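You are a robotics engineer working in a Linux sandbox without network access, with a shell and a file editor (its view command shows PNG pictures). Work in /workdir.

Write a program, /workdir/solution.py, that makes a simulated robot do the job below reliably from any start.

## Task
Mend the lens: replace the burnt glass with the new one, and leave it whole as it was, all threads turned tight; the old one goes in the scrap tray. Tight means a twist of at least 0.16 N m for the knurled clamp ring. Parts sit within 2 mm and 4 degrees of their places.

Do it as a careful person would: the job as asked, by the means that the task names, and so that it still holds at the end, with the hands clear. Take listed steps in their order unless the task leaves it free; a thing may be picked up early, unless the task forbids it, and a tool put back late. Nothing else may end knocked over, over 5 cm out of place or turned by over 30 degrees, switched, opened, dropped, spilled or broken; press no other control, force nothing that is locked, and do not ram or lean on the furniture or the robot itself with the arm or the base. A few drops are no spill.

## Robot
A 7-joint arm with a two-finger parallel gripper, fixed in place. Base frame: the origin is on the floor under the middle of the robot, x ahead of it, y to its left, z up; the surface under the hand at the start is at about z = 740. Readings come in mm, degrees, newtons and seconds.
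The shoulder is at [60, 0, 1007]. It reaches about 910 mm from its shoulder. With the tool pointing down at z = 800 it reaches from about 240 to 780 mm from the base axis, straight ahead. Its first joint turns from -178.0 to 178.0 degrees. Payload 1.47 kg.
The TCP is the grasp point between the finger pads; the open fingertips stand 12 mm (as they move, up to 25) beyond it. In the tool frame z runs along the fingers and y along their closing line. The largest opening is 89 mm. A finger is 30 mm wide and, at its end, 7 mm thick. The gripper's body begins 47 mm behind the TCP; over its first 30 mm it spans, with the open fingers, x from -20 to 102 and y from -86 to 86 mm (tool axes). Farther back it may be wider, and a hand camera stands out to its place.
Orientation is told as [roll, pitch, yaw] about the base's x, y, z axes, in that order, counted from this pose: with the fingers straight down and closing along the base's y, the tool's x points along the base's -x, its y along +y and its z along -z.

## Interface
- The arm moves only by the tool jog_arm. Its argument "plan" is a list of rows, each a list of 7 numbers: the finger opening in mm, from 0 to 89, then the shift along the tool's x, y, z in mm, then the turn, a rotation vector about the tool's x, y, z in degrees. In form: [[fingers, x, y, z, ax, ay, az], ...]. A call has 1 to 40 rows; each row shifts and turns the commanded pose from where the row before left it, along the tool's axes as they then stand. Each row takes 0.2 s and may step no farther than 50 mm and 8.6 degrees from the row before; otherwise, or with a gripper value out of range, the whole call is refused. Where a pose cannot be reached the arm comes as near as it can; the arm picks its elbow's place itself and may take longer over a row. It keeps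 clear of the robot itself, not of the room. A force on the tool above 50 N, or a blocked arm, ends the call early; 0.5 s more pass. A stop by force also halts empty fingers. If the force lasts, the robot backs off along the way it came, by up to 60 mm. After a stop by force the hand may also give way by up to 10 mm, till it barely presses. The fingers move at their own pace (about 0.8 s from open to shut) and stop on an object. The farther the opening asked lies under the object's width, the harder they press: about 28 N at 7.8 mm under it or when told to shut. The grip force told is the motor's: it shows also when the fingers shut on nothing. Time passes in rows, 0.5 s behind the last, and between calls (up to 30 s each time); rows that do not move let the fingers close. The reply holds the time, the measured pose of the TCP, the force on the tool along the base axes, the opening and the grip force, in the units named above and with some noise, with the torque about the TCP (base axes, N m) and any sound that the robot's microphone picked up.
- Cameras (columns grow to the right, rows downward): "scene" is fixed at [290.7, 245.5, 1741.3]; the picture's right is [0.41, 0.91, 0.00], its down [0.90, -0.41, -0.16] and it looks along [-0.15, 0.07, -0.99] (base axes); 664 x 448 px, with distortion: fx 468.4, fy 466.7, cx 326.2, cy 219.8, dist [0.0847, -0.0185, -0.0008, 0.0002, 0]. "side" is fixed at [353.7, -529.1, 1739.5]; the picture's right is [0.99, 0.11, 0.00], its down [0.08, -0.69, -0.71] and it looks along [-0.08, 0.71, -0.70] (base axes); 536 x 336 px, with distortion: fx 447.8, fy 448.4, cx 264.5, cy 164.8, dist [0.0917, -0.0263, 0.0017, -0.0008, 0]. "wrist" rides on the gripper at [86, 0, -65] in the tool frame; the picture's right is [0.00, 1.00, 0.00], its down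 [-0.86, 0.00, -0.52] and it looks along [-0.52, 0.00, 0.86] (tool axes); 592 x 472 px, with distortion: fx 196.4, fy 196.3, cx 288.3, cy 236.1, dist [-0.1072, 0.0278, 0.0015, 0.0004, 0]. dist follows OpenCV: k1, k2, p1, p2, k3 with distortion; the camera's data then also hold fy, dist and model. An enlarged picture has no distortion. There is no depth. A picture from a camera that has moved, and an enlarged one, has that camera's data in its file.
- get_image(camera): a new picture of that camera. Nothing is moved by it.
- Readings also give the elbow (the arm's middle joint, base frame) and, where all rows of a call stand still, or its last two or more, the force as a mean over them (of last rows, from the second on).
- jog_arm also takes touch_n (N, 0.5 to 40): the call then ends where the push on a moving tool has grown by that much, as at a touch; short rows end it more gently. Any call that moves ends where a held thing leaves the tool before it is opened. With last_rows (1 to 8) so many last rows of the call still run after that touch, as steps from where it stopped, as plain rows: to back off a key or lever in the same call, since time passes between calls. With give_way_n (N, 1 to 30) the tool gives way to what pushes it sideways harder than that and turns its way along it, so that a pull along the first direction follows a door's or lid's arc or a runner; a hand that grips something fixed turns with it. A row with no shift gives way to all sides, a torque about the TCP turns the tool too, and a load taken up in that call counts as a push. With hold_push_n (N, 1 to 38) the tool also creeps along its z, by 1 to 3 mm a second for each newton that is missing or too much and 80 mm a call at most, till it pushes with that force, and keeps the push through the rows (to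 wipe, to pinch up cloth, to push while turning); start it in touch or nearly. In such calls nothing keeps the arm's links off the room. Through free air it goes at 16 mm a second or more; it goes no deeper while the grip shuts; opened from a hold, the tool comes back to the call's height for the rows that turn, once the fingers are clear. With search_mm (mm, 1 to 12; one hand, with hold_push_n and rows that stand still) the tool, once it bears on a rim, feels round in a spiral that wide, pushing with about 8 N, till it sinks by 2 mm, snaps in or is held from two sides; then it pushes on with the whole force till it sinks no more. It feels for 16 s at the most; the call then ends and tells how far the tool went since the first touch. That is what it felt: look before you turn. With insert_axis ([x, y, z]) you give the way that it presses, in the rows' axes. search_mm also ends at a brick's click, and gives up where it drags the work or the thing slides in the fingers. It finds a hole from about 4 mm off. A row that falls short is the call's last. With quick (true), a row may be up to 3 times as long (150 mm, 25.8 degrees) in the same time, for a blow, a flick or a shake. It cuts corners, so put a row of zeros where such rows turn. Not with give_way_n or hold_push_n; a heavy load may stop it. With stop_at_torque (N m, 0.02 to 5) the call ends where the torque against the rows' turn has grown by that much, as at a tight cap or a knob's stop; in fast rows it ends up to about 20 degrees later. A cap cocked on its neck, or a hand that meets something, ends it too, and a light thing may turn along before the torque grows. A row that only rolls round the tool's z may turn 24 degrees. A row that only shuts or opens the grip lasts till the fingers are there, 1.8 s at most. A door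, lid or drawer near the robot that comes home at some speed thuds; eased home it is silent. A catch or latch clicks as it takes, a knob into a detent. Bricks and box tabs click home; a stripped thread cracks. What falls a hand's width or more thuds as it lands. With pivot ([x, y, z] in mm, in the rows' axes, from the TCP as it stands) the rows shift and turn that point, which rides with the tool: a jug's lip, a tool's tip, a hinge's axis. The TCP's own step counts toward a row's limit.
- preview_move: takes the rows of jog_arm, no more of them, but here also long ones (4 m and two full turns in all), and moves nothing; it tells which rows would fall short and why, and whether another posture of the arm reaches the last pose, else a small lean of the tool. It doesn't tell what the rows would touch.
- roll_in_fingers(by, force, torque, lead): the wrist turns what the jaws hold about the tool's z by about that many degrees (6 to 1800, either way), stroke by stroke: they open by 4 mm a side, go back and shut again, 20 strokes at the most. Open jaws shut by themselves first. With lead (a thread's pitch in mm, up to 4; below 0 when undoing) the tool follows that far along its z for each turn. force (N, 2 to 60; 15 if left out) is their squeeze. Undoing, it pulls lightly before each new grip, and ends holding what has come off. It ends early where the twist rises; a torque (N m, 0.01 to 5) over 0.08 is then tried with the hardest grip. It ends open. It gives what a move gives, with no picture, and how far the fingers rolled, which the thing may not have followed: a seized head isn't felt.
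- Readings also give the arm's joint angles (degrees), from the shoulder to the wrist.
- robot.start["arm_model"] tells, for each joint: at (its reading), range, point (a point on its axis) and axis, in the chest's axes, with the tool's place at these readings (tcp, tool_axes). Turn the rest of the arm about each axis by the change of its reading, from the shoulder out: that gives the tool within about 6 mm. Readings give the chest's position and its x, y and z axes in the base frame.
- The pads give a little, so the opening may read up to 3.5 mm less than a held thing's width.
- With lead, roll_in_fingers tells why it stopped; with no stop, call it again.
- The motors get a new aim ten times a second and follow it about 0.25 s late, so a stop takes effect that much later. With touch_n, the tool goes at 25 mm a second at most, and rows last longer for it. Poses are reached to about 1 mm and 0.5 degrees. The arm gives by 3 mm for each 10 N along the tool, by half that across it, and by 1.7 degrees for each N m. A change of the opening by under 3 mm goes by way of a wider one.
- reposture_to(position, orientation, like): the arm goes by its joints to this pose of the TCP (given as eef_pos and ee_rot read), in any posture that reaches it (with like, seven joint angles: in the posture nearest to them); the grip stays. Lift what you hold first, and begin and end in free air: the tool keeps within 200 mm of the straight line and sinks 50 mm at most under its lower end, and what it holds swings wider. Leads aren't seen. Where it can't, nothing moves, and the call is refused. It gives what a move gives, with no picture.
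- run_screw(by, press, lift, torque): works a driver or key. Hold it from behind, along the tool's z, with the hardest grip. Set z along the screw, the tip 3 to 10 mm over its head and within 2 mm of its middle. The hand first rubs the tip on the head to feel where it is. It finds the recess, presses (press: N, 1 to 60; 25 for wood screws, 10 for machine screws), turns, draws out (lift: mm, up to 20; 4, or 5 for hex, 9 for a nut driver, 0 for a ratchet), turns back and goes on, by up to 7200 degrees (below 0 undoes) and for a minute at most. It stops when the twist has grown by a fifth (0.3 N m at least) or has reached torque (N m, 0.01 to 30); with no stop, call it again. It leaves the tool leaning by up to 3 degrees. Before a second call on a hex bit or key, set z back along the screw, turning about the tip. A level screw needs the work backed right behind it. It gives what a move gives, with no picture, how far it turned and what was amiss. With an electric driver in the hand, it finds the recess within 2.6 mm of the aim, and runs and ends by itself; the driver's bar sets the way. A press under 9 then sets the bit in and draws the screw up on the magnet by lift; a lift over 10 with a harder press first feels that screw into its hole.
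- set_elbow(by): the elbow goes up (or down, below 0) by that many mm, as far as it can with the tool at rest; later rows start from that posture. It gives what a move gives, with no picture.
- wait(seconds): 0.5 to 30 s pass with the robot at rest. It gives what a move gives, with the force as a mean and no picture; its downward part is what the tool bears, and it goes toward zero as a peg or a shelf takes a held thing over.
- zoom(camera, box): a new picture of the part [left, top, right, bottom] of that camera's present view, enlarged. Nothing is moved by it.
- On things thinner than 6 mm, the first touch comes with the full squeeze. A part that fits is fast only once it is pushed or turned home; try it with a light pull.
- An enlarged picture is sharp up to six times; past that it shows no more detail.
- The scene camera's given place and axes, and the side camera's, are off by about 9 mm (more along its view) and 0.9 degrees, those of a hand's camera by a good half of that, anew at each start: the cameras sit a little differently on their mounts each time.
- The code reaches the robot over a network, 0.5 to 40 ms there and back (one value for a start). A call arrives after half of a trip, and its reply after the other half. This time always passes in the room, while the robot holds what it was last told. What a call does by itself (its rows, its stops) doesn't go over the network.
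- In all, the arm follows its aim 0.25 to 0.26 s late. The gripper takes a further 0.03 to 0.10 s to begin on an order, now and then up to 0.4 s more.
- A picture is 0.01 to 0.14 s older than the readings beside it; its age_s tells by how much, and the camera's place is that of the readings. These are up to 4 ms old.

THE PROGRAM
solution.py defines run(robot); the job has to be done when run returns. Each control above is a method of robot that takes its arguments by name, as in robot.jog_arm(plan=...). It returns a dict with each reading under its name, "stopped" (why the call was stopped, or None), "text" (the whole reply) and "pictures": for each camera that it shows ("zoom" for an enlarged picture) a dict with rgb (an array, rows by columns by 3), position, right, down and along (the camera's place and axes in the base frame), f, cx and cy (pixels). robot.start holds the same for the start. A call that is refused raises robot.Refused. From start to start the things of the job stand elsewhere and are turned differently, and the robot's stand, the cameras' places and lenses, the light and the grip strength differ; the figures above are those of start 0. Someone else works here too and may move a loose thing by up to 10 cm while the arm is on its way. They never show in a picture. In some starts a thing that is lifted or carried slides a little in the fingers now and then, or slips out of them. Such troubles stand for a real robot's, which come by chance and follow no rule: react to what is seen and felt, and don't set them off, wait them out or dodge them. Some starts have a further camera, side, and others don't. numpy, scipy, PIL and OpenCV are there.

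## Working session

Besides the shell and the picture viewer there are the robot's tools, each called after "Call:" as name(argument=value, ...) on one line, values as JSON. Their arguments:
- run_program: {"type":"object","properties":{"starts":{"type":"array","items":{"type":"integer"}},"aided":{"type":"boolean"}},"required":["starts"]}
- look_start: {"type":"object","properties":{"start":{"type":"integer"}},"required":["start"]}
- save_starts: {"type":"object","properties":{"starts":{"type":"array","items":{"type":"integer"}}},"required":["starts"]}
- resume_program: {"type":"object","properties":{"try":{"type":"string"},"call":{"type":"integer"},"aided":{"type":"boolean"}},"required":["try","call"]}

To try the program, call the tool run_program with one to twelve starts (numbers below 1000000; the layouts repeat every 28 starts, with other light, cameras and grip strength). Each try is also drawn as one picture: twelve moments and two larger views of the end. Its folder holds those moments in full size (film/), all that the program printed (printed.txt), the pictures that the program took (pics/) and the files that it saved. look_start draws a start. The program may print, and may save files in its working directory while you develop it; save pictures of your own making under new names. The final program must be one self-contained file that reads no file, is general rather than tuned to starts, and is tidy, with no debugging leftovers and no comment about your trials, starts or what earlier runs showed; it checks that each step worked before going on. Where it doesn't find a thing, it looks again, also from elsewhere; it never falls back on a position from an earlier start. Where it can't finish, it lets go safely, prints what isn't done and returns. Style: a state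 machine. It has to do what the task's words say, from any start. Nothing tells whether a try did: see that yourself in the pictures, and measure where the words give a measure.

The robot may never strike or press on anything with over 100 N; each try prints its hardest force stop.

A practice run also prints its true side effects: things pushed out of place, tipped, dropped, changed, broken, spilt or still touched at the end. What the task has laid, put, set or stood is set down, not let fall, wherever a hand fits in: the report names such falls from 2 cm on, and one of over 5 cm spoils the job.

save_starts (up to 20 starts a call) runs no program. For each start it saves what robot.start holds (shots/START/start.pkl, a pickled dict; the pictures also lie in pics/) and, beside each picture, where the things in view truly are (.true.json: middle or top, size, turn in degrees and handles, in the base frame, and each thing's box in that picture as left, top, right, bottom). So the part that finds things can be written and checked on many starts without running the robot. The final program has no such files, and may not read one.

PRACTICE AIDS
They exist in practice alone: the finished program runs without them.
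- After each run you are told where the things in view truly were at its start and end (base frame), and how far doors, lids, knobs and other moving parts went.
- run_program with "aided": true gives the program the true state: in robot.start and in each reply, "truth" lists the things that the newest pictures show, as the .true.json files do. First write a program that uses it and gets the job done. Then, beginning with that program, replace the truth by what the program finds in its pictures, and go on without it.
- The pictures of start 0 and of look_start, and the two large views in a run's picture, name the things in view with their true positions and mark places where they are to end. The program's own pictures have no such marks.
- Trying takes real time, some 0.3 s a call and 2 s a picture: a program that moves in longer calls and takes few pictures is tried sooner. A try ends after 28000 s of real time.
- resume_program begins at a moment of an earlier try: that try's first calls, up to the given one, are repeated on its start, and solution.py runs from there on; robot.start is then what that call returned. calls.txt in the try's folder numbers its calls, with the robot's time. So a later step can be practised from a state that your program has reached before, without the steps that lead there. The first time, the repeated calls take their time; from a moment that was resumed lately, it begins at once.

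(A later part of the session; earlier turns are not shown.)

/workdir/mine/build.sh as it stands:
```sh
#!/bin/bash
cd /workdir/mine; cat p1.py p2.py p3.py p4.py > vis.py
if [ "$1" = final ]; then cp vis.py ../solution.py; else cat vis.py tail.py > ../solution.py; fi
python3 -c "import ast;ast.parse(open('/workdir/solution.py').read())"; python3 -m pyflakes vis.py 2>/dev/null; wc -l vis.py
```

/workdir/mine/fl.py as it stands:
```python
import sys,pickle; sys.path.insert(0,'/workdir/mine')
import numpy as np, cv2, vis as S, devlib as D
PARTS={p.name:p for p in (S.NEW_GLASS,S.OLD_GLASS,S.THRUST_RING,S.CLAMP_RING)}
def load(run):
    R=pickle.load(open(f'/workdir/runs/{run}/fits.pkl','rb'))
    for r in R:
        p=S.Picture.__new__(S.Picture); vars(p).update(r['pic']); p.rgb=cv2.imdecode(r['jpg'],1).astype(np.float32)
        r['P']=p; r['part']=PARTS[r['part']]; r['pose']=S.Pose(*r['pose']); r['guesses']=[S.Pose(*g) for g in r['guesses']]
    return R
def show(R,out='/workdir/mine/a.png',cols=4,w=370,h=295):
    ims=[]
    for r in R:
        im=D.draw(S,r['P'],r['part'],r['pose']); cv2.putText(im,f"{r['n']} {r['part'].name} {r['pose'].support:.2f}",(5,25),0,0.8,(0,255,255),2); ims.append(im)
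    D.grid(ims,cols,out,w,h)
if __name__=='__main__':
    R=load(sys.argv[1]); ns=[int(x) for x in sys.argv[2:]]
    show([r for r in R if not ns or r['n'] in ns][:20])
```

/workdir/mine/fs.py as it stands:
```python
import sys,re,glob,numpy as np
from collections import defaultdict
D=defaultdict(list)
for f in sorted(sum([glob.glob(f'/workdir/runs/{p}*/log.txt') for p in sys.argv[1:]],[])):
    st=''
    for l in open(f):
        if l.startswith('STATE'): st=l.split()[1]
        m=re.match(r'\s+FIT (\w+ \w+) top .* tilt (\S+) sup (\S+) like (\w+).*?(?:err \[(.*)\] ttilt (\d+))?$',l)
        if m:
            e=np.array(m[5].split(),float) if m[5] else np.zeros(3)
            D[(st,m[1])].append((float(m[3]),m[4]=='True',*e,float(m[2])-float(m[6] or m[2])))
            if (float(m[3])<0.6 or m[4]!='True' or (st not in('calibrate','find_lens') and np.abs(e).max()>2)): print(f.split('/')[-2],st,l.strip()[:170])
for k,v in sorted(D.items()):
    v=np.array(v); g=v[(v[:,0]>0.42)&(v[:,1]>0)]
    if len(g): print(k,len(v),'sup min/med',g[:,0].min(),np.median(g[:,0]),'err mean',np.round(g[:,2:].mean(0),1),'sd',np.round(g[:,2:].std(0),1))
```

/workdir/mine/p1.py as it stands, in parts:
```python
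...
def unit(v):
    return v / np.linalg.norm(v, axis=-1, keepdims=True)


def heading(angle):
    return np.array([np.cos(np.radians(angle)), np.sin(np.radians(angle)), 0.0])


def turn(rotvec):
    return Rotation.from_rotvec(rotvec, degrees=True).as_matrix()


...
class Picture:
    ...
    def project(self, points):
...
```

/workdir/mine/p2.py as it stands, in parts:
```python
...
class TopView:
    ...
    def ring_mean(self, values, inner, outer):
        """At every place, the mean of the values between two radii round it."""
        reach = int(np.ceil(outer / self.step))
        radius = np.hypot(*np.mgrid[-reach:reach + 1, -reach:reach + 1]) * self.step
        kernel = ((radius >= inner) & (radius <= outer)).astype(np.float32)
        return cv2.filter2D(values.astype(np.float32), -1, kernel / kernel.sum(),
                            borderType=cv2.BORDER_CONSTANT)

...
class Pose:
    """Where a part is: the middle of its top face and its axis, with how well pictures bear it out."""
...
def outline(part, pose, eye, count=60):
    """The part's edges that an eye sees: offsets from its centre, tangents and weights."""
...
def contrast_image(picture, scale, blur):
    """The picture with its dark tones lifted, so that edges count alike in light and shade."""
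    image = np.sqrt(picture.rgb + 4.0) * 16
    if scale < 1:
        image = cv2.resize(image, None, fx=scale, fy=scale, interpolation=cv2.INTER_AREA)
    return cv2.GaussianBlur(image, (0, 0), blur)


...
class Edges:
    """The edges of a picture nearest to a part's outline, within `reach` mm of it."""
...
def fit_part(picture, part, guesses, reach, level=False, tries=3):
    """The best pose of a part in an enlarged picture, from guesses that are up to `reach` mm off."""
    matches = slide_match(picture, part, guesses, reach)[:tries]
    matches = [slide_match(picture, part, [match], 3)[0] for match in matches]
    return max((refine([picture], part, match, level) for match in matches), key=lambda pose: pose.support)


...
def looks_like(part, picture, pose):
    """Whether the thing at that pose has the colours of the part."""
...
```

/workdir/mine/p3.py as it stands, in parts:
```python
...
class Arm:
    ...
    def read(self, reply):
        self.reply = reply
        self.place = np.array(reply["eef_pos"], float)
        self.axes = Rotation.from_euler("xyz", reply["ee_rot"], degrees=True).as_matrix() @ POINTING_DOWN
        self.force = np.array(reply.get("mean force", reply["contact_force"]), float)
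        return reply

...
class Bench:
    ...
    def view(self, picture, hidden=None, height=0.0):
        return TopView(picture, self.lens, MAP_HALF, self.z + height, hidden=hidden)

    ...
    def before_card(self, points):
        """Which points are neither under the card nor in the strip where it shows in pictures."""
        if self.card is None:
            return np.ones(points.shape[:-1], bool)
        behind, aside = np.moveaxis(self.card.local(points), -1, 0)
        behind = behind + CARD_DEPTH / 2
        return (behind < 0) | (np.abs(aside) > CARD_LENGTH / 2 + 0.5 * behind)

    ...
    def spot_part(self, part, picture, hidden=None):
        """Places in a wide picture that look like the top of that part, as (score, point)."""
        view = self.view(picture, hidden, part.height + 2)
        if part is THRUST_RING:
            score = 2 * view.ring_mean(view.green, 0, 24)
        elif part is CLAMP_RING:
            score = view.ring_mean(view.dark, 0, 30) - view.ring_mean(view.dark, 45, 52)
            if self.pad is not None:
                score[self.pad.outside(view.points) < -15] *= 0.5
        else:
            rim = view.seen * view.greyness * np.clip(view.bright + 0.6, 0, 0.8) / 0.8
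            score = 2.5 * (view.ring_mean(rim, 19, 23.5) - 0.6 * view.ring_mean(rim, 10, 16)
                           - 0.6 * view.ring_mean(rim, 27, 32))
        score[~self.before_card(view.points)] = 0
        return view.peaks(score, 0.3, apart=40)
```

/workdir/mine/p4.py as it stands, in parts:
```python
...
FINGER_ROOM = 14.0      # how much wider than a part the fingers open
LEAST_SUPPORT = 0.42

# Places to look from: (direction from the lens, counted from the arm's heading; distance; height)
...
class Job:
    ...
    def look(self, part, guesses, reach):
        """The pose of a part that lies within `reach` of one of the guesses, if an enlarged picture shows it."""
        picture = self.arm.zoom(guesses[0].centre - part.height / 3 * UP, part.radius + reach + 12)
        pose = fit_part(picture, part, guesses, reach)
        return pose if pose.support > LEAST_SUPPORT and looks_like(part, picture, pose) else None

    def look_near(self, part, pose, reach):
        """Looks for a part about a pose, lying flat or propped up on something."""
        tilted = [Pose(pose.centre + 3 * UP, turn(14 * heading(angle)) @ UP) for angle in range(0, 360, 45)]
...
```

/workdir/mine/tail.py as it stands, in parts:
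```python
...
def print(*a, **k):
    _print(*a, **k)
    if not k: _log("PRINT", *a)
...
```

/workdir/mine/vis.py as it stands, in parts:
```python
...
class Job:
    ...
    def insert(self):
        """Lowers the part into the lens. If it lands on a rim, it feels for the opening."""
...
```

View /workdir/mine/a.png

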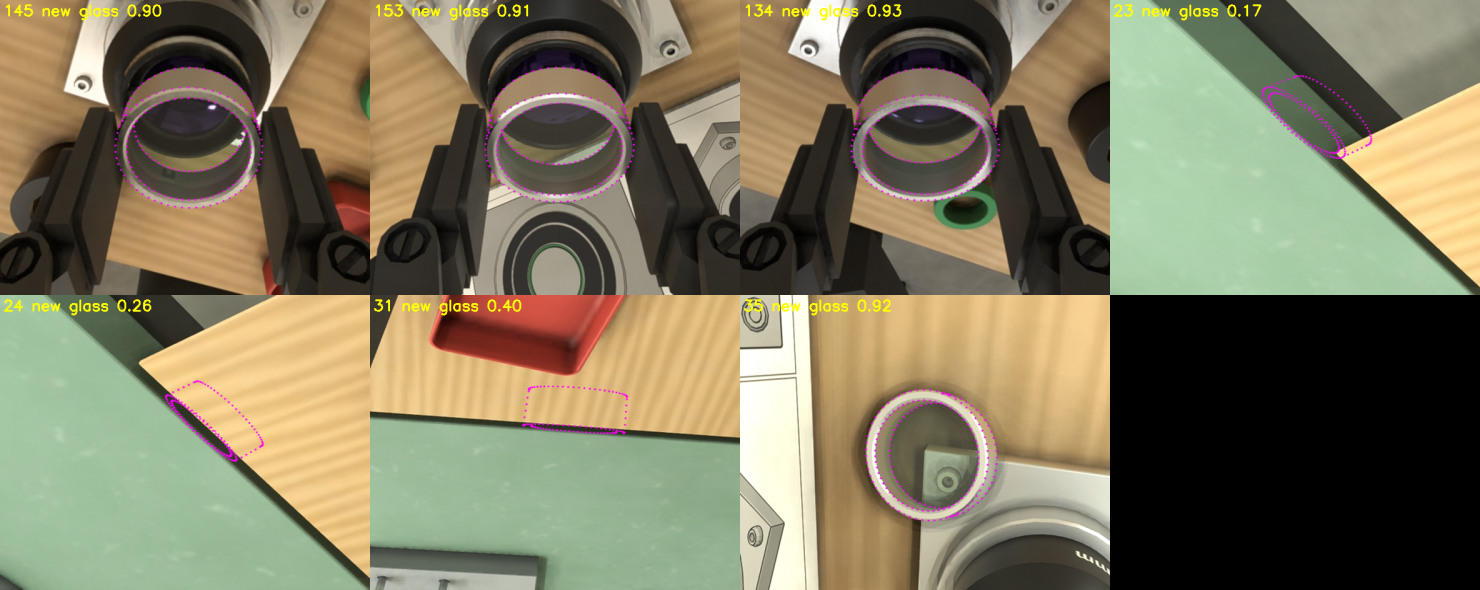

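```bash
cd /workdir/mine && python3 - <<'E'
s=open('p4.py').read()
s=s.replace('''        pose = fit_part(picture, part, guesses, reach)
        return pose if pose.support > LEAST_SUPPORT and looks_like(part, picture, pose) else None
''','''        pose = fit_part(picture, part, guesses, reach)
        if pose.support < LEAST_SUPPORT or np.linalg.norm(pose.centre - guesses[0].centre) > 2 * reach + 15:
            return None
        return pose if part is self.arm.held or looks_like(part, picture, pose) else None
''')
open('p4.py','w').write(s)
s=open('p3.py').read()
s=s.replace('''        score[~self.before_card(view.points)] = 0
        return view.peaks''','''        steep = unit(picture.place - view.points)[..., 2] > 0.45
        score *= steep & self.before_card(view.points) & (view.ring_mean(view.wood, 30, 90) > 0.1)
        return view.peaks''')
open('p3.py','w').write(s)
E
./build.sh; python3 fs.py 013 014 | grep -v 'new glass\|burnt' | head -20; grep -n 'FIT clamp' ../runs/014_start37/log.txt -B1 | grep -A1 zoom | cut -c1-150 | tail -14
```

```text
1328 vis.py
013_start35 approach FIT clamp ring top [465.45 532.99 778.28] tilt 9.9 sup 0.06 like False dguess [11.6 13.3  6.3] cpu 0.1 err [54.1 80.3  6.5] ttilt 0
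013_start35 approach FIT clamp ring top [464.52 544.74 784.33] tilt 16.1 sup 0.16 like False dguess [10.7 25.  12.4] cpu 0.3 err [49.9 92.2 13. ] ttilt 0
014_start37 approach FIT clamp ring top [393.95 376.65 771.68] tilt 0.8 sup 0.52 like True dguess [-0.1 -0.8 -0. ] cpu 0.1 err [-0.  -0.1 -0.3] ttilt 0
014_start60 approach FIT thrust ring top [355.   335.88 757.7 ] tilt 21.2 sup 0.03 like False dguess [6.9 3.9 2.6] cpu 0.1 err [-50.    0.1   3.7] ttilt 0
014_start60 approach FIT thrust ring top [333.63 284.44 754.47] tilt 30.0 sup 0.10 like False dguess [-14.4 -47.5  -0.7] cpu 0.3 err [-84.7 -53.3   1. ] ttilt 0
('approach', 'clamp ring') 43 sup min/med 0.52 0.84 err mean [-0.   0.  -0.2  0.4] sd [0.3 0.4 0.2 0.2]
('approach', 'thrust ring') 42 sup min/med 0.89 0.95 err mean [-0.2  0.1  0.4  0.3] sd [0.3 0.4 0.5 0.1]
('calibrate', 'clamp ring') 120 sup min/med 0.76 0.85 err mean [ 0.2 -0.2 -0.   0. ] sd [3.6 3.4 5.5 0. ]
('carry', 'clamp ring') 41 sup min/med 0.8 0.84 err mean [ 0.3  0.  -0.   0.3] sd [0.3 0.4 0.4 0.4]
('carry', 'thrust ring') 40 sup min/med 0.77 0.89 err mean [-0.2  0.1  0.4  0.3] sd [0.4 0.3 0.4 0.3]
('check', 'clamp ring') 40 sup min/med 0.75 0.82 err mean [ 0.2 -0.1 -0.2  0.4] sd [0.3 0.3 0.2 0.2]
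('check', 'thrust ring') 40 sup min/med 0.85 0.95 err mean [-0.3  0.1  0.4  0.3] sd [0.5 0.3 0.5 0.1]
('find_lens', 'clamp ring') 20 sup min/med 0.83 0.87 err mean [ 2.5  0.9 -1.3  0.4] sd [3.8 3.6 5.4 0.3]
('search', 'clamp ring') 2 sup min/med 0.65 0.7050000000000001 err mean [-0.4 -0.2 -0.9  0.8] sd [0.2 0.4 0.6 0.4]
('search', 'thrust ring') 1 sup min/med 0.95 0.95 err mean [-0.3 -0.2  0.7  0.3] sd [0. 0. 0. 0.]
100-  79 zoom {'camera': 'wrist', 'box': [175, 201, 408, 387]}
101:    FIT clamp ring top [394.32 377.54 817.16] tilt 0.6 sup 0.85 like True dguess [ 0.4  0.3 -0. ] cpu 0.2 err [0.5 0.6 0.2] ttilt 0
--
113-  85 zoom {'camera': 'wrist', 'box': [210, 180, 371, 308]}
114:    FIT clamp ring top [394.02 377.48 771.7 ] tilt 0.3 sup 0.81 like True dguess [-0.5 -0.1 -0.6] cpu 0.1 err [ 0.1  0.5 -0.3] ttilt 0
--
260-  167 zoom {'camera': 'wrist', 'box': [212, 179, 373, 308]}
261:    FIT clamp ring top [393.95 376.65 771.68] tilt 0.8 sup 0.52 like True dguess [-0.1 -0.8 -0. ] cpu 0.1 err [-0.  -0.1 -0.3] ttilt 0
--
275-  177 zoom {'camera': 'wrist', 'box': [174, 201, 407, 386]}
276:    FIT clamp ring top [292.36 477.36 884.45] tilt 1.2 sup 0.84 like True dguess [-0.6  0.4  0.4] cpu 0.2 err [ 0.7  0.4 -0.6] ttilt 1
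--
352-  246 zoom {'camera': 'wrist', 'box': [211, 178, 372, 306]}
353:    FIT clamp ring top [293.58 477.15 834.91] tilt 0.3 sup 0.82 like True dguess [ 0.   0.2 -0.7] cpu 0.1 err [ 0.5  0.1 -0.1] ttilt 0
```

```bash
cd /workdir/mine && python3 fl.py 014_start37 85 167 177 246
```

```text
(no output)
```

View /workdir/mine/a.png

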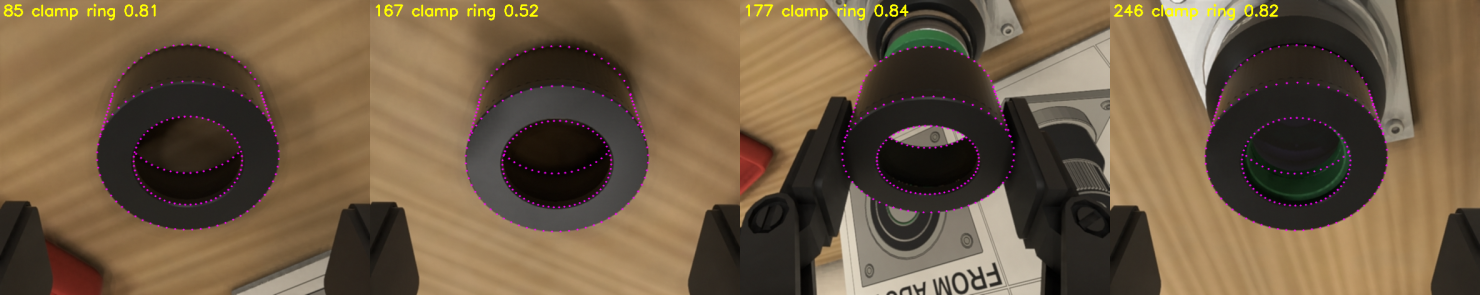

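```bash
cd /workdir/mine && cat > t6.py <<'E'
import sys,glob,os,re; sys.path.insert(0,'/workdir/mine')
import numpy as np, vis as S, fl
from multiprocessing import Pool
def sup(pic,part,pose,reach,tol):
    e=S.Edges(pic,S.contrast_image(pic,1,.9),part,pose,reach)
    o,t,w=S.outline(part,pose,pic.place)
    sh=np.abs(((e.pixels-pic.project(pose.centre+o))*e.normals).sum(1))
    return (e.weights*(sh<max(tol*e.scale,.8))).sum()/w.sum()
OPT=((.6,.35),(.8,.5),(1.,.7))
def job(run):
    rng=np.random.default_rng(0); out=[]
    for r in fl.load(run):
        if r['pose'].support<.5: continue
        out.append((1,r['part'].name,[sup(r['P'],r['part'],r['pose'],*o) for o in OPT],run,r['n']))
        if r['n']<20: continue
        for part in (S.NEW_GLASS,S.THRUST_RING,S.CLAMP_RING):
            if part.radius==r['part'].radius and (part is S.THRUST_RING)==(r['part'] is S.THRUST_RING): continue
            c=r['pose'].centre+rng.uniform(-15,15,3)
            G=[S.Pose(c,S.UP)]+[S.Pose(c,S.turn(14*S.heading(a))@S.UP) for a in range(0,360,90)]
            p=S.fit_part(r['P'],part,G,20)
            if S.looks_like(part,r['P'],p) and np.linalg.norm(p.centre-c)<55: out.append((0,part.name,[sup(r['P'],part,p,*o) for o in OPT],run,r['n'],r['part'].name))
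    return out
runs=[os.path.basename(d) for d in sorted(glob.glob('/workdir/runs/01[3-9]*'))]
O=sum(Pool(4).map(job,runs),[])
for name in ('new glass','thrust ring','clamp ring'):
    T=np.array([o[2] for o in O if o[0] and o[1]==name]); F=np.array([o[2] for o in O if not o[0] and o[1]==name]).reshape(-1,3)
    print(name,'true min',T.min(0).round(2),'2%',np.percentile(T,2,axis=0).round(2),'false',len(F),len(F) and (F.max(0).round(2),np.percentile(F,90,axis=0).round(2)))
    print([ (np.round(o[2],2).tolist(),)+o[3:] for o in sorted([o for o in O if not o[0] and o[1]==name],key=lambda o:-o[2][0])[:3]])
E
nproc; time python3 t6.py
```

```text
2
new glass true min [0.77 0.77 0.79] 2% [0.82 0.85 0.84] false 39 (array([0.52, 0.57, 0.68]), array([0.5 , 0.54, 0.63]))
[([0.52, 0.54, 0.57], '014_start38', 101, 'thrust ring'), ([0.52, 0.54, 0.58], '014_start59', 109, 'thrust ring'), ([0.51, 0.55, 0.58], '014_start41', 99, 'thrust ring')]
thrust ring true min [0.77 0.74 0.76] 2% [0.81 0.77 0.8 ] false 0 0
[]
clamp ring true min [0.52 0.56 0.69] 2% [0.75 0.69 0.75] false 189 (array([0.55, 0.6 , 0.65]), array([0.49, 0.52, 0.57]))
[([0.55, 0.56, 0.59], '013_start31', 159, 'new glass'), ([0.55, 0.6, 0.65], '014_start58', 127, 'new glass'), ([0.52, 0.53, 0.58], '014_start62', 105, 'thrust ring')]
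real	2m6.623s
user	4m5.525s
sys	0m4.333s
```

```bash
cd /workdir/mine && python3 - <<'E'
s=open('p4.py').read()
s=s.replace('''LEAST_SUPPORT = 0.42
''','''LEAST_SUPPORT = 0.42    # the share of a part's outline that must lie on edges where the part is expected
SURE_SUPPORT = 0.58     # and where it is not
''')
s=s.replace('''        if pose.support < LEAST_SUPPORT or np.linalg.norm(pose.centre - guesses[0].centre) > 2 * reach + 15:
            return None
''','''        strayed = np.linalg.norm(pose.centre - guesses[0].centre)
        if pose.support < (LEAST_SUPPORT if strayed < 4 else SURE_SUPPORT) or strayed > 2 * reach + 15:
            return None
''')
open('p4.py','w').write(s)
E
./build.sh
```

```text
1330 vis.py
```

Call:
run_program(starts=[63,64,65,66,67,68,69,84,85,86,87,88], aided=true)

```text
start 63: the program ran to its end; ended at 458 s after 223 calls; force stops 0; side effects: none; picture: runs/015_start63/film.png
truly, at the start (base frame, mm): new glass middle [166.0, 688.0, 753.0], turned -46.0 degrees; green thrust ring middle [364.0, 619.0, 824.0], turned -45.0 degrees; knurled clamp ring middle [364.0, 619.0, 819.0], turned -45.0 degrees; burnt glass middle [364.0, 619.0, 814.0], turned -45.0 degrees; lens scrap top [593.0, 417.0, 744.0], turned -56.0 degrees
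truly, at the end (base frame, mm): new glass middle [364.0, 618.0, 814.0], turned -45.0 degrees; green thrust ring middle [365.0, 619.0, 824.0], turned -45.0 degrees; knurled clamp ring middle [364.0, 619.0, 819.0], turned 163.0 degrees; burnt glass middle [595.0, 420.0, 751.0], turned -59.0 degrees; lens scrap top [593.0, 417.0, 744.0], turned -56.0 degrees; scrap tray middle [593.0, 417.0, 752.0], turned -56.0 degrees; lens leaflet middle [469.0, 751.0, 873.0], turned -46.0 degrees
The clamp ring is set aside.
The thrust ring is set aside.
The burnt glass is laid in the scrap tray.
The new glass is fitted to the lens.
The thrust ring is fitted to the lens.
The clamp ring is fitted to the lens.
The lens is mended.

start 64: the program ran to its end; ended at 463 s after 240 calls; force stops 0; side effects: none; picture: runs/015_start64/film.png
truly, at the start (base frame, mm): new glass middle [102.0, 514.0, 747.0], turned -47.0 degrees; green thrust ring middle [364.0, 407.0, 824.0], turned -45.0 degrees; knurled clamp ring middle [364.0, 407.0, 819.0], turned -45.0 degrees; burnt glass middle [364.0, 407.0, 814.0], turned -45.0 degrees; lens scrap top [495.0, 185.0, 744.0], turned -52.0 degrees; lens leaflet middle [515.0, 504.0, 873.0], turned -43.0 degrees; rubber pad middle [230.0, 513.0, 744.0], turned -45.0 degrees; scrap tray middle [495.0, 185.0, 752.0], turned -52.0 degrees
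truly, at the end (base frame, mm): new glass middle [365.0, 407.0, 814.0], turned -46.0 degrees; green thrust ring middle [364.0, 407.0, 824.0], turned -45.0 degrees; knurled clamp ring middle [364.0, 407.0, 819.0], turned -87.0 degrees; burnt glass middle [494.0, 185.0, 751.0], turned -166.0 degrees; lens scrap top [495.0, 185.0, 744.0], turned -52.0 degrees; scrap tray middle [495.0, 185.0, 752.0], turned -52.0 degrees; lens leaflet middle [515.0, 504.0, 873.0], turned -43.0 degrees; rubber pad middle [230.0, 513.0, 744.0], turned -45.0 degrees
The clamp ring is set aside.
The thrust ring is set aside.
The burnt glass is laid in the scrap tray.
The new glass is fitted to the lens.
The thrust ring is fitted to the lens.
The clamp ring is fitted to the lens.
The lens is mended.

start 65: the program ran to its end; ended at 620 s after 353 calls; force stops 0; side effects: none; picture: runs/015_start65/film.png
truly, at the start (base frame, mm): new glass middle [153.0, 550.0, 752.0], turned -37.0 degrees; green thrust ring middle [293.0, 477.0, 824.0], turned -45.0 degrees; knurled clamp ring middle [293.0, 477.0, 819.0], turned -45.0 degrees; burnt glass middle [293.0, 477.0, 814.0], turned -45.0 degrees; lens scrap top [523.0, 289.0, 744.0], turned -29.0 degrees; scrap tray middle [523.0, 289.0, 752.0], turned -29.0 degrees
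truly, at the end (base frame, mm): new glass middle [293.0, 477.0, 814.0], turned -35.0 degrees; green thrust ring middle [293.0, 477.0, 824.0], turned 101.0 degrees; knurled clamp ring middle [293.0, 477.0, 819.0], turned -103.0 degrees; burnt glass middle [525.0, 288.0, 751.0], turned -59.0 degrees; lens scrap top [523.0, 289.0, 744.0], turned -29.0 degrees; scrap tray middle [523.0, 289.0, 752.0], turned -29.0 degrees; lens leaflet middle [397.0, 636.0, 873.0], turned -42.0 degrees
The clamp ring is set aside.
The thrust ring slipped out of the fingers.
The thrust ring is set aside.
The burnt glass is laid in the scrap tray.
The new glass is fitted to the lens.
The thrust ring slipped out of the fingers.
The thrust ring is set aside.
The thrust ring is fitted to the lens.
The clamp ring is fitted to the lens.
The lens is mended.

start 66: the program ran to its end; ended at 468 s after 252 calls; force stops 0; side effects: none; picture: runs/015_start66/film.png
truly, at the start (base frame, mm): new glass middle [200.0, 471.0, 747.0], turned 78.0 degrees; green thrust ring middle [293.0, 548.0, 824.0], turned -45.0 degrees; knurled clamp ring middle [293.0, 548.0, 819.0], turned -45.0 degrees; burnt glass middle [293.0, 548.0, 814.0], turned -45.0 degrees; lens scrap top [425.0, 329.0, 744.0], turned -58.0 degrees; scrap tray middle [425.0, 329.0, 752.0], turned -58.0 degrees
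truly, at the end (base frame, mm): new glass middle [294.0, 548.0, 814.0], turned 78.0 degrees; green thrust ring middle [294.0, 548.0, 824.0], turned -45.0 degrees; knurled clamp ring middle [293.0, 548.0, 819.0], turned 158.0 degrees; burnt glass middle [426.0, 331.0, 751.0], turned -55.0 degrees; lens scrap top [425.0, 329.0, 744.0], turned -58.0 degrees; scrap tray middle [425.0, 329.0, 752.0], turned -58.0 degrees; lens leaflet middle [416.0, 681.0, 873.0], turned -49.0 degrees
The clamp ring is set aside.
The thrust ring is set aside.
The burnt glass is laid in the scrap tray.
The new glass is fitted to the lens.
The thrust ring is fitted to the lens.
The clamp ring is fitted to the lens.
The lens is mended.

start 67: the program ran to its end; ended at 454 s after 241 calls; force stops 0; side effects: none; picture: runs/015_start67/film.png
truly, at the start (base frame, mm): new glass middle [152.0, 444.0, 747.0], turned 64.0 degrees; green thrust ring middle [258.0, 513.0, 824.0], turned -45.0 degrees; knurled clamp ring middle [258.0, 513.0, 819.0], turned -45.0 degrees; burnt glass middle [258.0, 513.0, 814.0], turned -45.0 degrees; lens scrap top [404.0, 368.0, 744.0], turned -38.0 degrees; scrap tray middle [404.0, 368.0, 752.0], turned -38.0 degrees
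truly, at the end (base frame, mm): new glass middle [258.0, 513.0, 814.0], turned 65.0 degrees; green thrust ring middle [258.0, 513.0, 824.0], turned -45.0 degrees; knurled clamp ring middle [258.0, 513.0, 819.0], turned 150.0 degrees; burnt glass middle [404.0, 368.0, 751.0], turned -45.0 degrees; lens scrap top [404.0, 368.0, 744.0], turned -38.0 degrees; scrap tray middle [404.0, 368.0, 752.0], turned -38.0 degrees; lens leaflet middle [372.0, 660.0, 873.0], turned -43.0 degrees; rubber pad middle [124.0, 619.0, 744.0], turned -45.0 degrees
The clamp ring is set aside.
The thrust ring is set aside.
The burnt glass is laid in the scrap tray.
The new glass is fitted to the lens.
The thrust ring is fitted to the lens.
The clamp ring is fitted to the lens.
The lens is mended.

start 68: the program ran to its end; ended at 467 s after 251 calls; force stops 0; side effects: none; picture: runs/015_start68/film.png
truly, at the start (base frame, mm): new glass middle [55.0, 641.0, 747.0], turned 72.0 degrees; green thrust ring middle [293.0, 477.0, 824.0], turned -45.0 degrees; knurled clamp ring middle [293.0, 477.0, 819.0], turned -45.0 degrees; burnt glass middle [293.0, 477.0, 814.0], turned -45.0 degrees; lens scrap top [418.0, 340.0, 744.0], turned -35.0 degrees; rubber pad middle [159.0, 583.0, 744.0], turned -45.0 degrees
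truly, at the end (base frame, mm): new glass middle [294.0, 478.0, 814.0], turned 71.0 degrees; green thrust ring middle [293.0, 477.0, 824.0], turned -44.0 degrees; knurled clamp ring middle [293.0, 477.0, 819.0], turned 144.0 degrees; burnt glass middle [418.0, 341.0, 751.0], turned -45.0 degrees; lens scrap top [418.0, 340.0, 744.0], turned -35.0 degrees; scrap tray middle [418.0, 340.0, 752.0], turned -35.0 degrees; lens leaflet middle [455.0, 589.0, 873.0], turned -45.0 degrees; rubber pad middle [159.0, 583.0, 744.0], turned -45.0 degrees
The clamp ring is set aside.
The thrust ring is set aside.
The burnt glass is laid in the scrap tray.
The new glass is fitted to the lens.
The thrust ring is fitted to the lens.
The clamp ring is fitted to the lens.
The lens is mended.

start 69: the program ran to its end; ended at 480 s after 252 calls; force stops 0; side effects: none; picture: runs/015_start69/film.png
truly, at the start (base frame, mm): new glass middle [125.0, 487.0, 753.0], turned -115.0 degrees; green thrust ring middle [258.0, 442.0, 824.0], turned -45.0 degrees; knurled clamp ring middle [258.0, 442.0, 819.0], turned -45.0 degrees; burnt glass middle [258.0, 442.0, 814.0], turned -45.0 degrees; lens scrap top [372.0, 274.0, 744.0], turned -47.0 degrees; scrap tray middle [372.0, 274.0, 752.0], turned -47.0 degrees; lens leaflet middle [347.0, 591.0, 873.0], turned -40.0 degrees
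truly, at the end (base frame, mm): new glass middle [258.0, 442.0, 814.0], turned -113.0 degrees; green thrust ring middle [258.0, 442.0, 824.0], turned -45.0 degrees; knurled clamp ring middle [258.0, 442.0, 819.0], turned 117.0 degrees; burnt glass middle [370.0, 276.0, 751.0], turned -42.0 degrees; lens scrap top [372.0, 274.0, 744.0], turned -47.0 degrees; scrap tray middle [372.0, 274.0, 752.0], turned -47.0 degrees; lens leaflet middle [347.0, 591.0, 873.0], turned -40.0 degrees; rubber pad middle [163.0, 524.0, 744.0], turned -37.0 degrees
The clamp ring is set aside.
The thrust ring is set aside.
The burnt glass is laid in the scrap tray.
The new glass is fitted to the lens.
The thrust ring is fitted to the lens.
The clamp ring is fitted to the lens.
The lens is mended.

start 84: the program ran to its end; ended at 451 s after 234 calls; force stops 0; side effects: none; picture: runs/015_start84/film.png
truly, at the start (base frame, mm): new glass middle [302.0, 377.0, 753.0], turned -122.0 degrees; green thrust ring middle [258.0, 442.0, 824.0], turned -45.0 degrees; knurled clamp ring middle [258.0, 442.0, 819.0], turned -45.0 degrees; burnt glass middle [258.0, 442.0, 814.0], turned -45.0 degrees; lens scrap top [379.0, 178.0, 744.0], turned -26.0 degrees; lens leaflet middle [334.0, 603.0, 873.0], turned -43.0 degrees; scrap tray middle [379.0, 178.0, 752.0], turned -26.0 degrees
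truly, at the end (base frame, mm): new glass middle [258.0, 442.0, 814.0], turned -121.0 degrees; green thrust ring middle [259.0, 442.0, 824.0], turned -44.0 degrees; knurled clamp ring middle [258.0, 442.0, 819.0], turned -168.0 degrees; burnt glass middle [378.0, 176.0, 751.0], turned -60.0 degrees; lens scrap top [379.0, 178.0, 744.0], turned -26.0 degrees; scrap tray middle [379.0, 178.0, 752.0], turned -26.0 degrees
The clamp ring is set aside.
The thrust ring is set aside.
The burnt glass is laid in the scrap tray.
The new glass is fitted to the lens.
The thrust ring is fitted to the lens.
The clamp ring is fitted to the lens.
The lens is mended.

start 85: the program ran to its end; ended at 463 s after 247 calls; force stops 0; side effects: none; picture: runs/015_start85/film.png
truly, at the start (base frame, mm): new glass middle [98.0, 655.0, 752.0], turned 87.0 degrees; green thrust ring middle [223.0, 477.0, 824.0], turned -45.0 degrees; knurled clamp ring middle [223.0, 477.0, 819.0], turned -45.0 degrees; burnt glass middle [223.0, 477.0, 814.0], turned -45.0 degrees; lens scrap top [273.0, 272.0, 744.0], turned -48.0 degrees; scrap tray middle [273.0, 272.0, 752.0], turned -48.0 degrees; lens leaflet middle [353.0, 607.0, 873.0], turned -45.0 degrees
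truly, at the end (base frame, mm): new glass middle [223.0, 478.0, 814.0], turned 86.0 degrees; green thrust ring middle [223.0, 478.0, 824.0], turned -45.0 degrees; knurled clamp ring middle [223.0, 477.0, 819.0], turned 149.0 degrees; burnt glass middle [271.0, 272.0, 751.0], turned -42.0 degrees; lens scrap top [273.0, 272.0, 744.0], turned -48.0 degrees; scrap tray middle [273.0, 272.0, 752.0], turned -48.0 degrees; lens leaflet middle [353.0, 607.0, 873.0], turned -45.0 degrees; rubber pad middle [88.0, 583.0, 744.0], turned -45.0 degrees
The clamp ring is set aside.
The thrust ring is set aside.
The burnt glass is laid in the scrap tray.
The new glass is fitted to the lens.
The thrust ring is fitted to the lens.
The clamp ring is fitted to the lens.
The lens is mended.

start 86: the program ran to its end; ended at 463 s after 237 calls; force stops 0; side effects: none; picture: runs/015_start86/film.png
truly, at the start (base frame, mm): new glass middle [259.0, 463.0, 747.0], turned 38.0 degrees; green thrust ring middle [293.0, 548.0, 824.0], turned -45.0 degrees; knurled clamp ring middle [293.0, 548.0, 819.0], turned -45.0 degrees; burnt glass middle [293.0, 548.0, 814.0], turned -45.0 degrees; lens scrap top [375.0, 388.0, 744.0], turned -20.0 degrees
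truly, at the end (base frame, mm): new glass middle [294.0, 548.0, 814.0], turned 42.0 degrees; green thrust ring middle [294.0, 548.0, 824.0], turned -45.0 degrees; knurled clamp ring middle [293.0, 548.0, 819.0], turned 147.0 degrees; burnt glass middle [373.0, 387.0, 751.0], turned -50.0 degrees; lens scrap top [375.0, 388.0, 744.0], turned -20.0 degrees; scrap tray middle [375.0, 388.0, 752.0], turned -20.0 degrees; lens leaflet middle [445.0, 651.0, 873.0], turned -46.0 degrees; rubber pad middle [159.0, 654.0, 744.0], turned -45.0 degrees
The clamp ring is set aside.
The thrust ring is set aside.
The burnt glass is laid in the scrap tray.
The new glass is fitted to the lens.
The thrust ring is fitted to the lens.
The clamp ring is fitted to the lens.
The lens is mended.

start 87: the program ran to its end; ended at 449 s after 225 calls; force stops 0; side effects: none; picture: runs/015_start87/film.png
truly, at the start (base frame, mm): new glass middle [249.0, 527.0, 747.0], turned -143.0 degrees; green thrust ring middle [329.0, 583.0, 824.0], turned -45.0 degrees; knurled clamp ring middle [329.0, 583.0, 819.0], turned -45.0 degrees; burnt glass middle [329.0, 583.0, 814.0], turned -45.0 degrees; lens scrap top [447.0, 411.0, 744.0], turned -74.0 degrees
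truly, at the end (base frame, mm): new glass middle [329.0, 583.0, 814.0], turned -142.0 degrees; green thrust ring middle [329.0, 584.0, 824.0], turned -44.0 degrees; knurled clamp ring middle [329.0, 583.0, 819.0], turned 151.0 degrees; burnt glass middle [447.0, 410.0, 751.0], turned -44.0 degrees; lens scrap top [447.0, 411.0, 744.0], turned -74.0 degrees; scrap tray middle [447.0, 411.0, 752.0], turned -74.0 degrees; lens leaflet middle [411.0, 762.0, 873.0], turned -43.0 degrees; rubber pad middle [194.0, 689.0, 744.0], turned -45.0 degrees
The clamp ring is set aside.
The thrust ring is set aside.
The burnt glass is laid in the scrap tray.
The new glass is fitted to the lens.
The thrust ring is fitted to the lens.
The clamp ring is fitted to the lens.
The lens is mended.

start 88: the program ran to its end; ended at 496 s after 261 calls; force stops 0; side effects: none; picture: runs/015_start88/film.png
truly, at the start (base frame, mm): new glass middle [75.0, 453.0, 747.0], turned -168.0 degrees; green thrust ring middle [258.0, 442.0, 824.0], turned -45.0 degrees; knurled clamp ring middle [258.0, 442.0, 819.0], turned -45.0 degrees; burnt glass middle [258.0, 442.0, 814.0], turned -45.0 degrees; lens scrap top [394.0, 177.0, 744.0], turned -20.0 degrees; scrap tray middle [394.0, 177.0, 752.0], turned -20.0 degrees; yellow sensor middle [693.0, -156.0, 766.0], turned 135.0 degrees
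truly, at the end (base frame, mm): new glass middle [258.0, 442.0, 814.0], turned -175.0 degrees; green thrust ring middle [258.0, 442.0, 824.0], turned -38.0 degrees; knurled clamp ring middle [258.0, 442.0, 819.0], turned -123.0 degrees; burnt glass middle [392.0, 180.0, 751.0], turned -150.0 degrees; lens scrap top [394.0, 177.0, 744.0], turned -20.0 degrees; scrap tray middle [394.0, 177.0, 752.0], turned -20.0 degrees; lens leaflet middle [387.0, 552.0, 873.0], turned -45.0 degrees
The clamp ring is set aside.
The thrust ring slipped out of the fingers.
The thrust ring is set aside.
The burnt glass is laid in the scrap tray.
The new glass is fitted to the lens.
The thrust ring is fitted to the lens.
The clamp ring is fitted to the lens.
The lens is mended.
```

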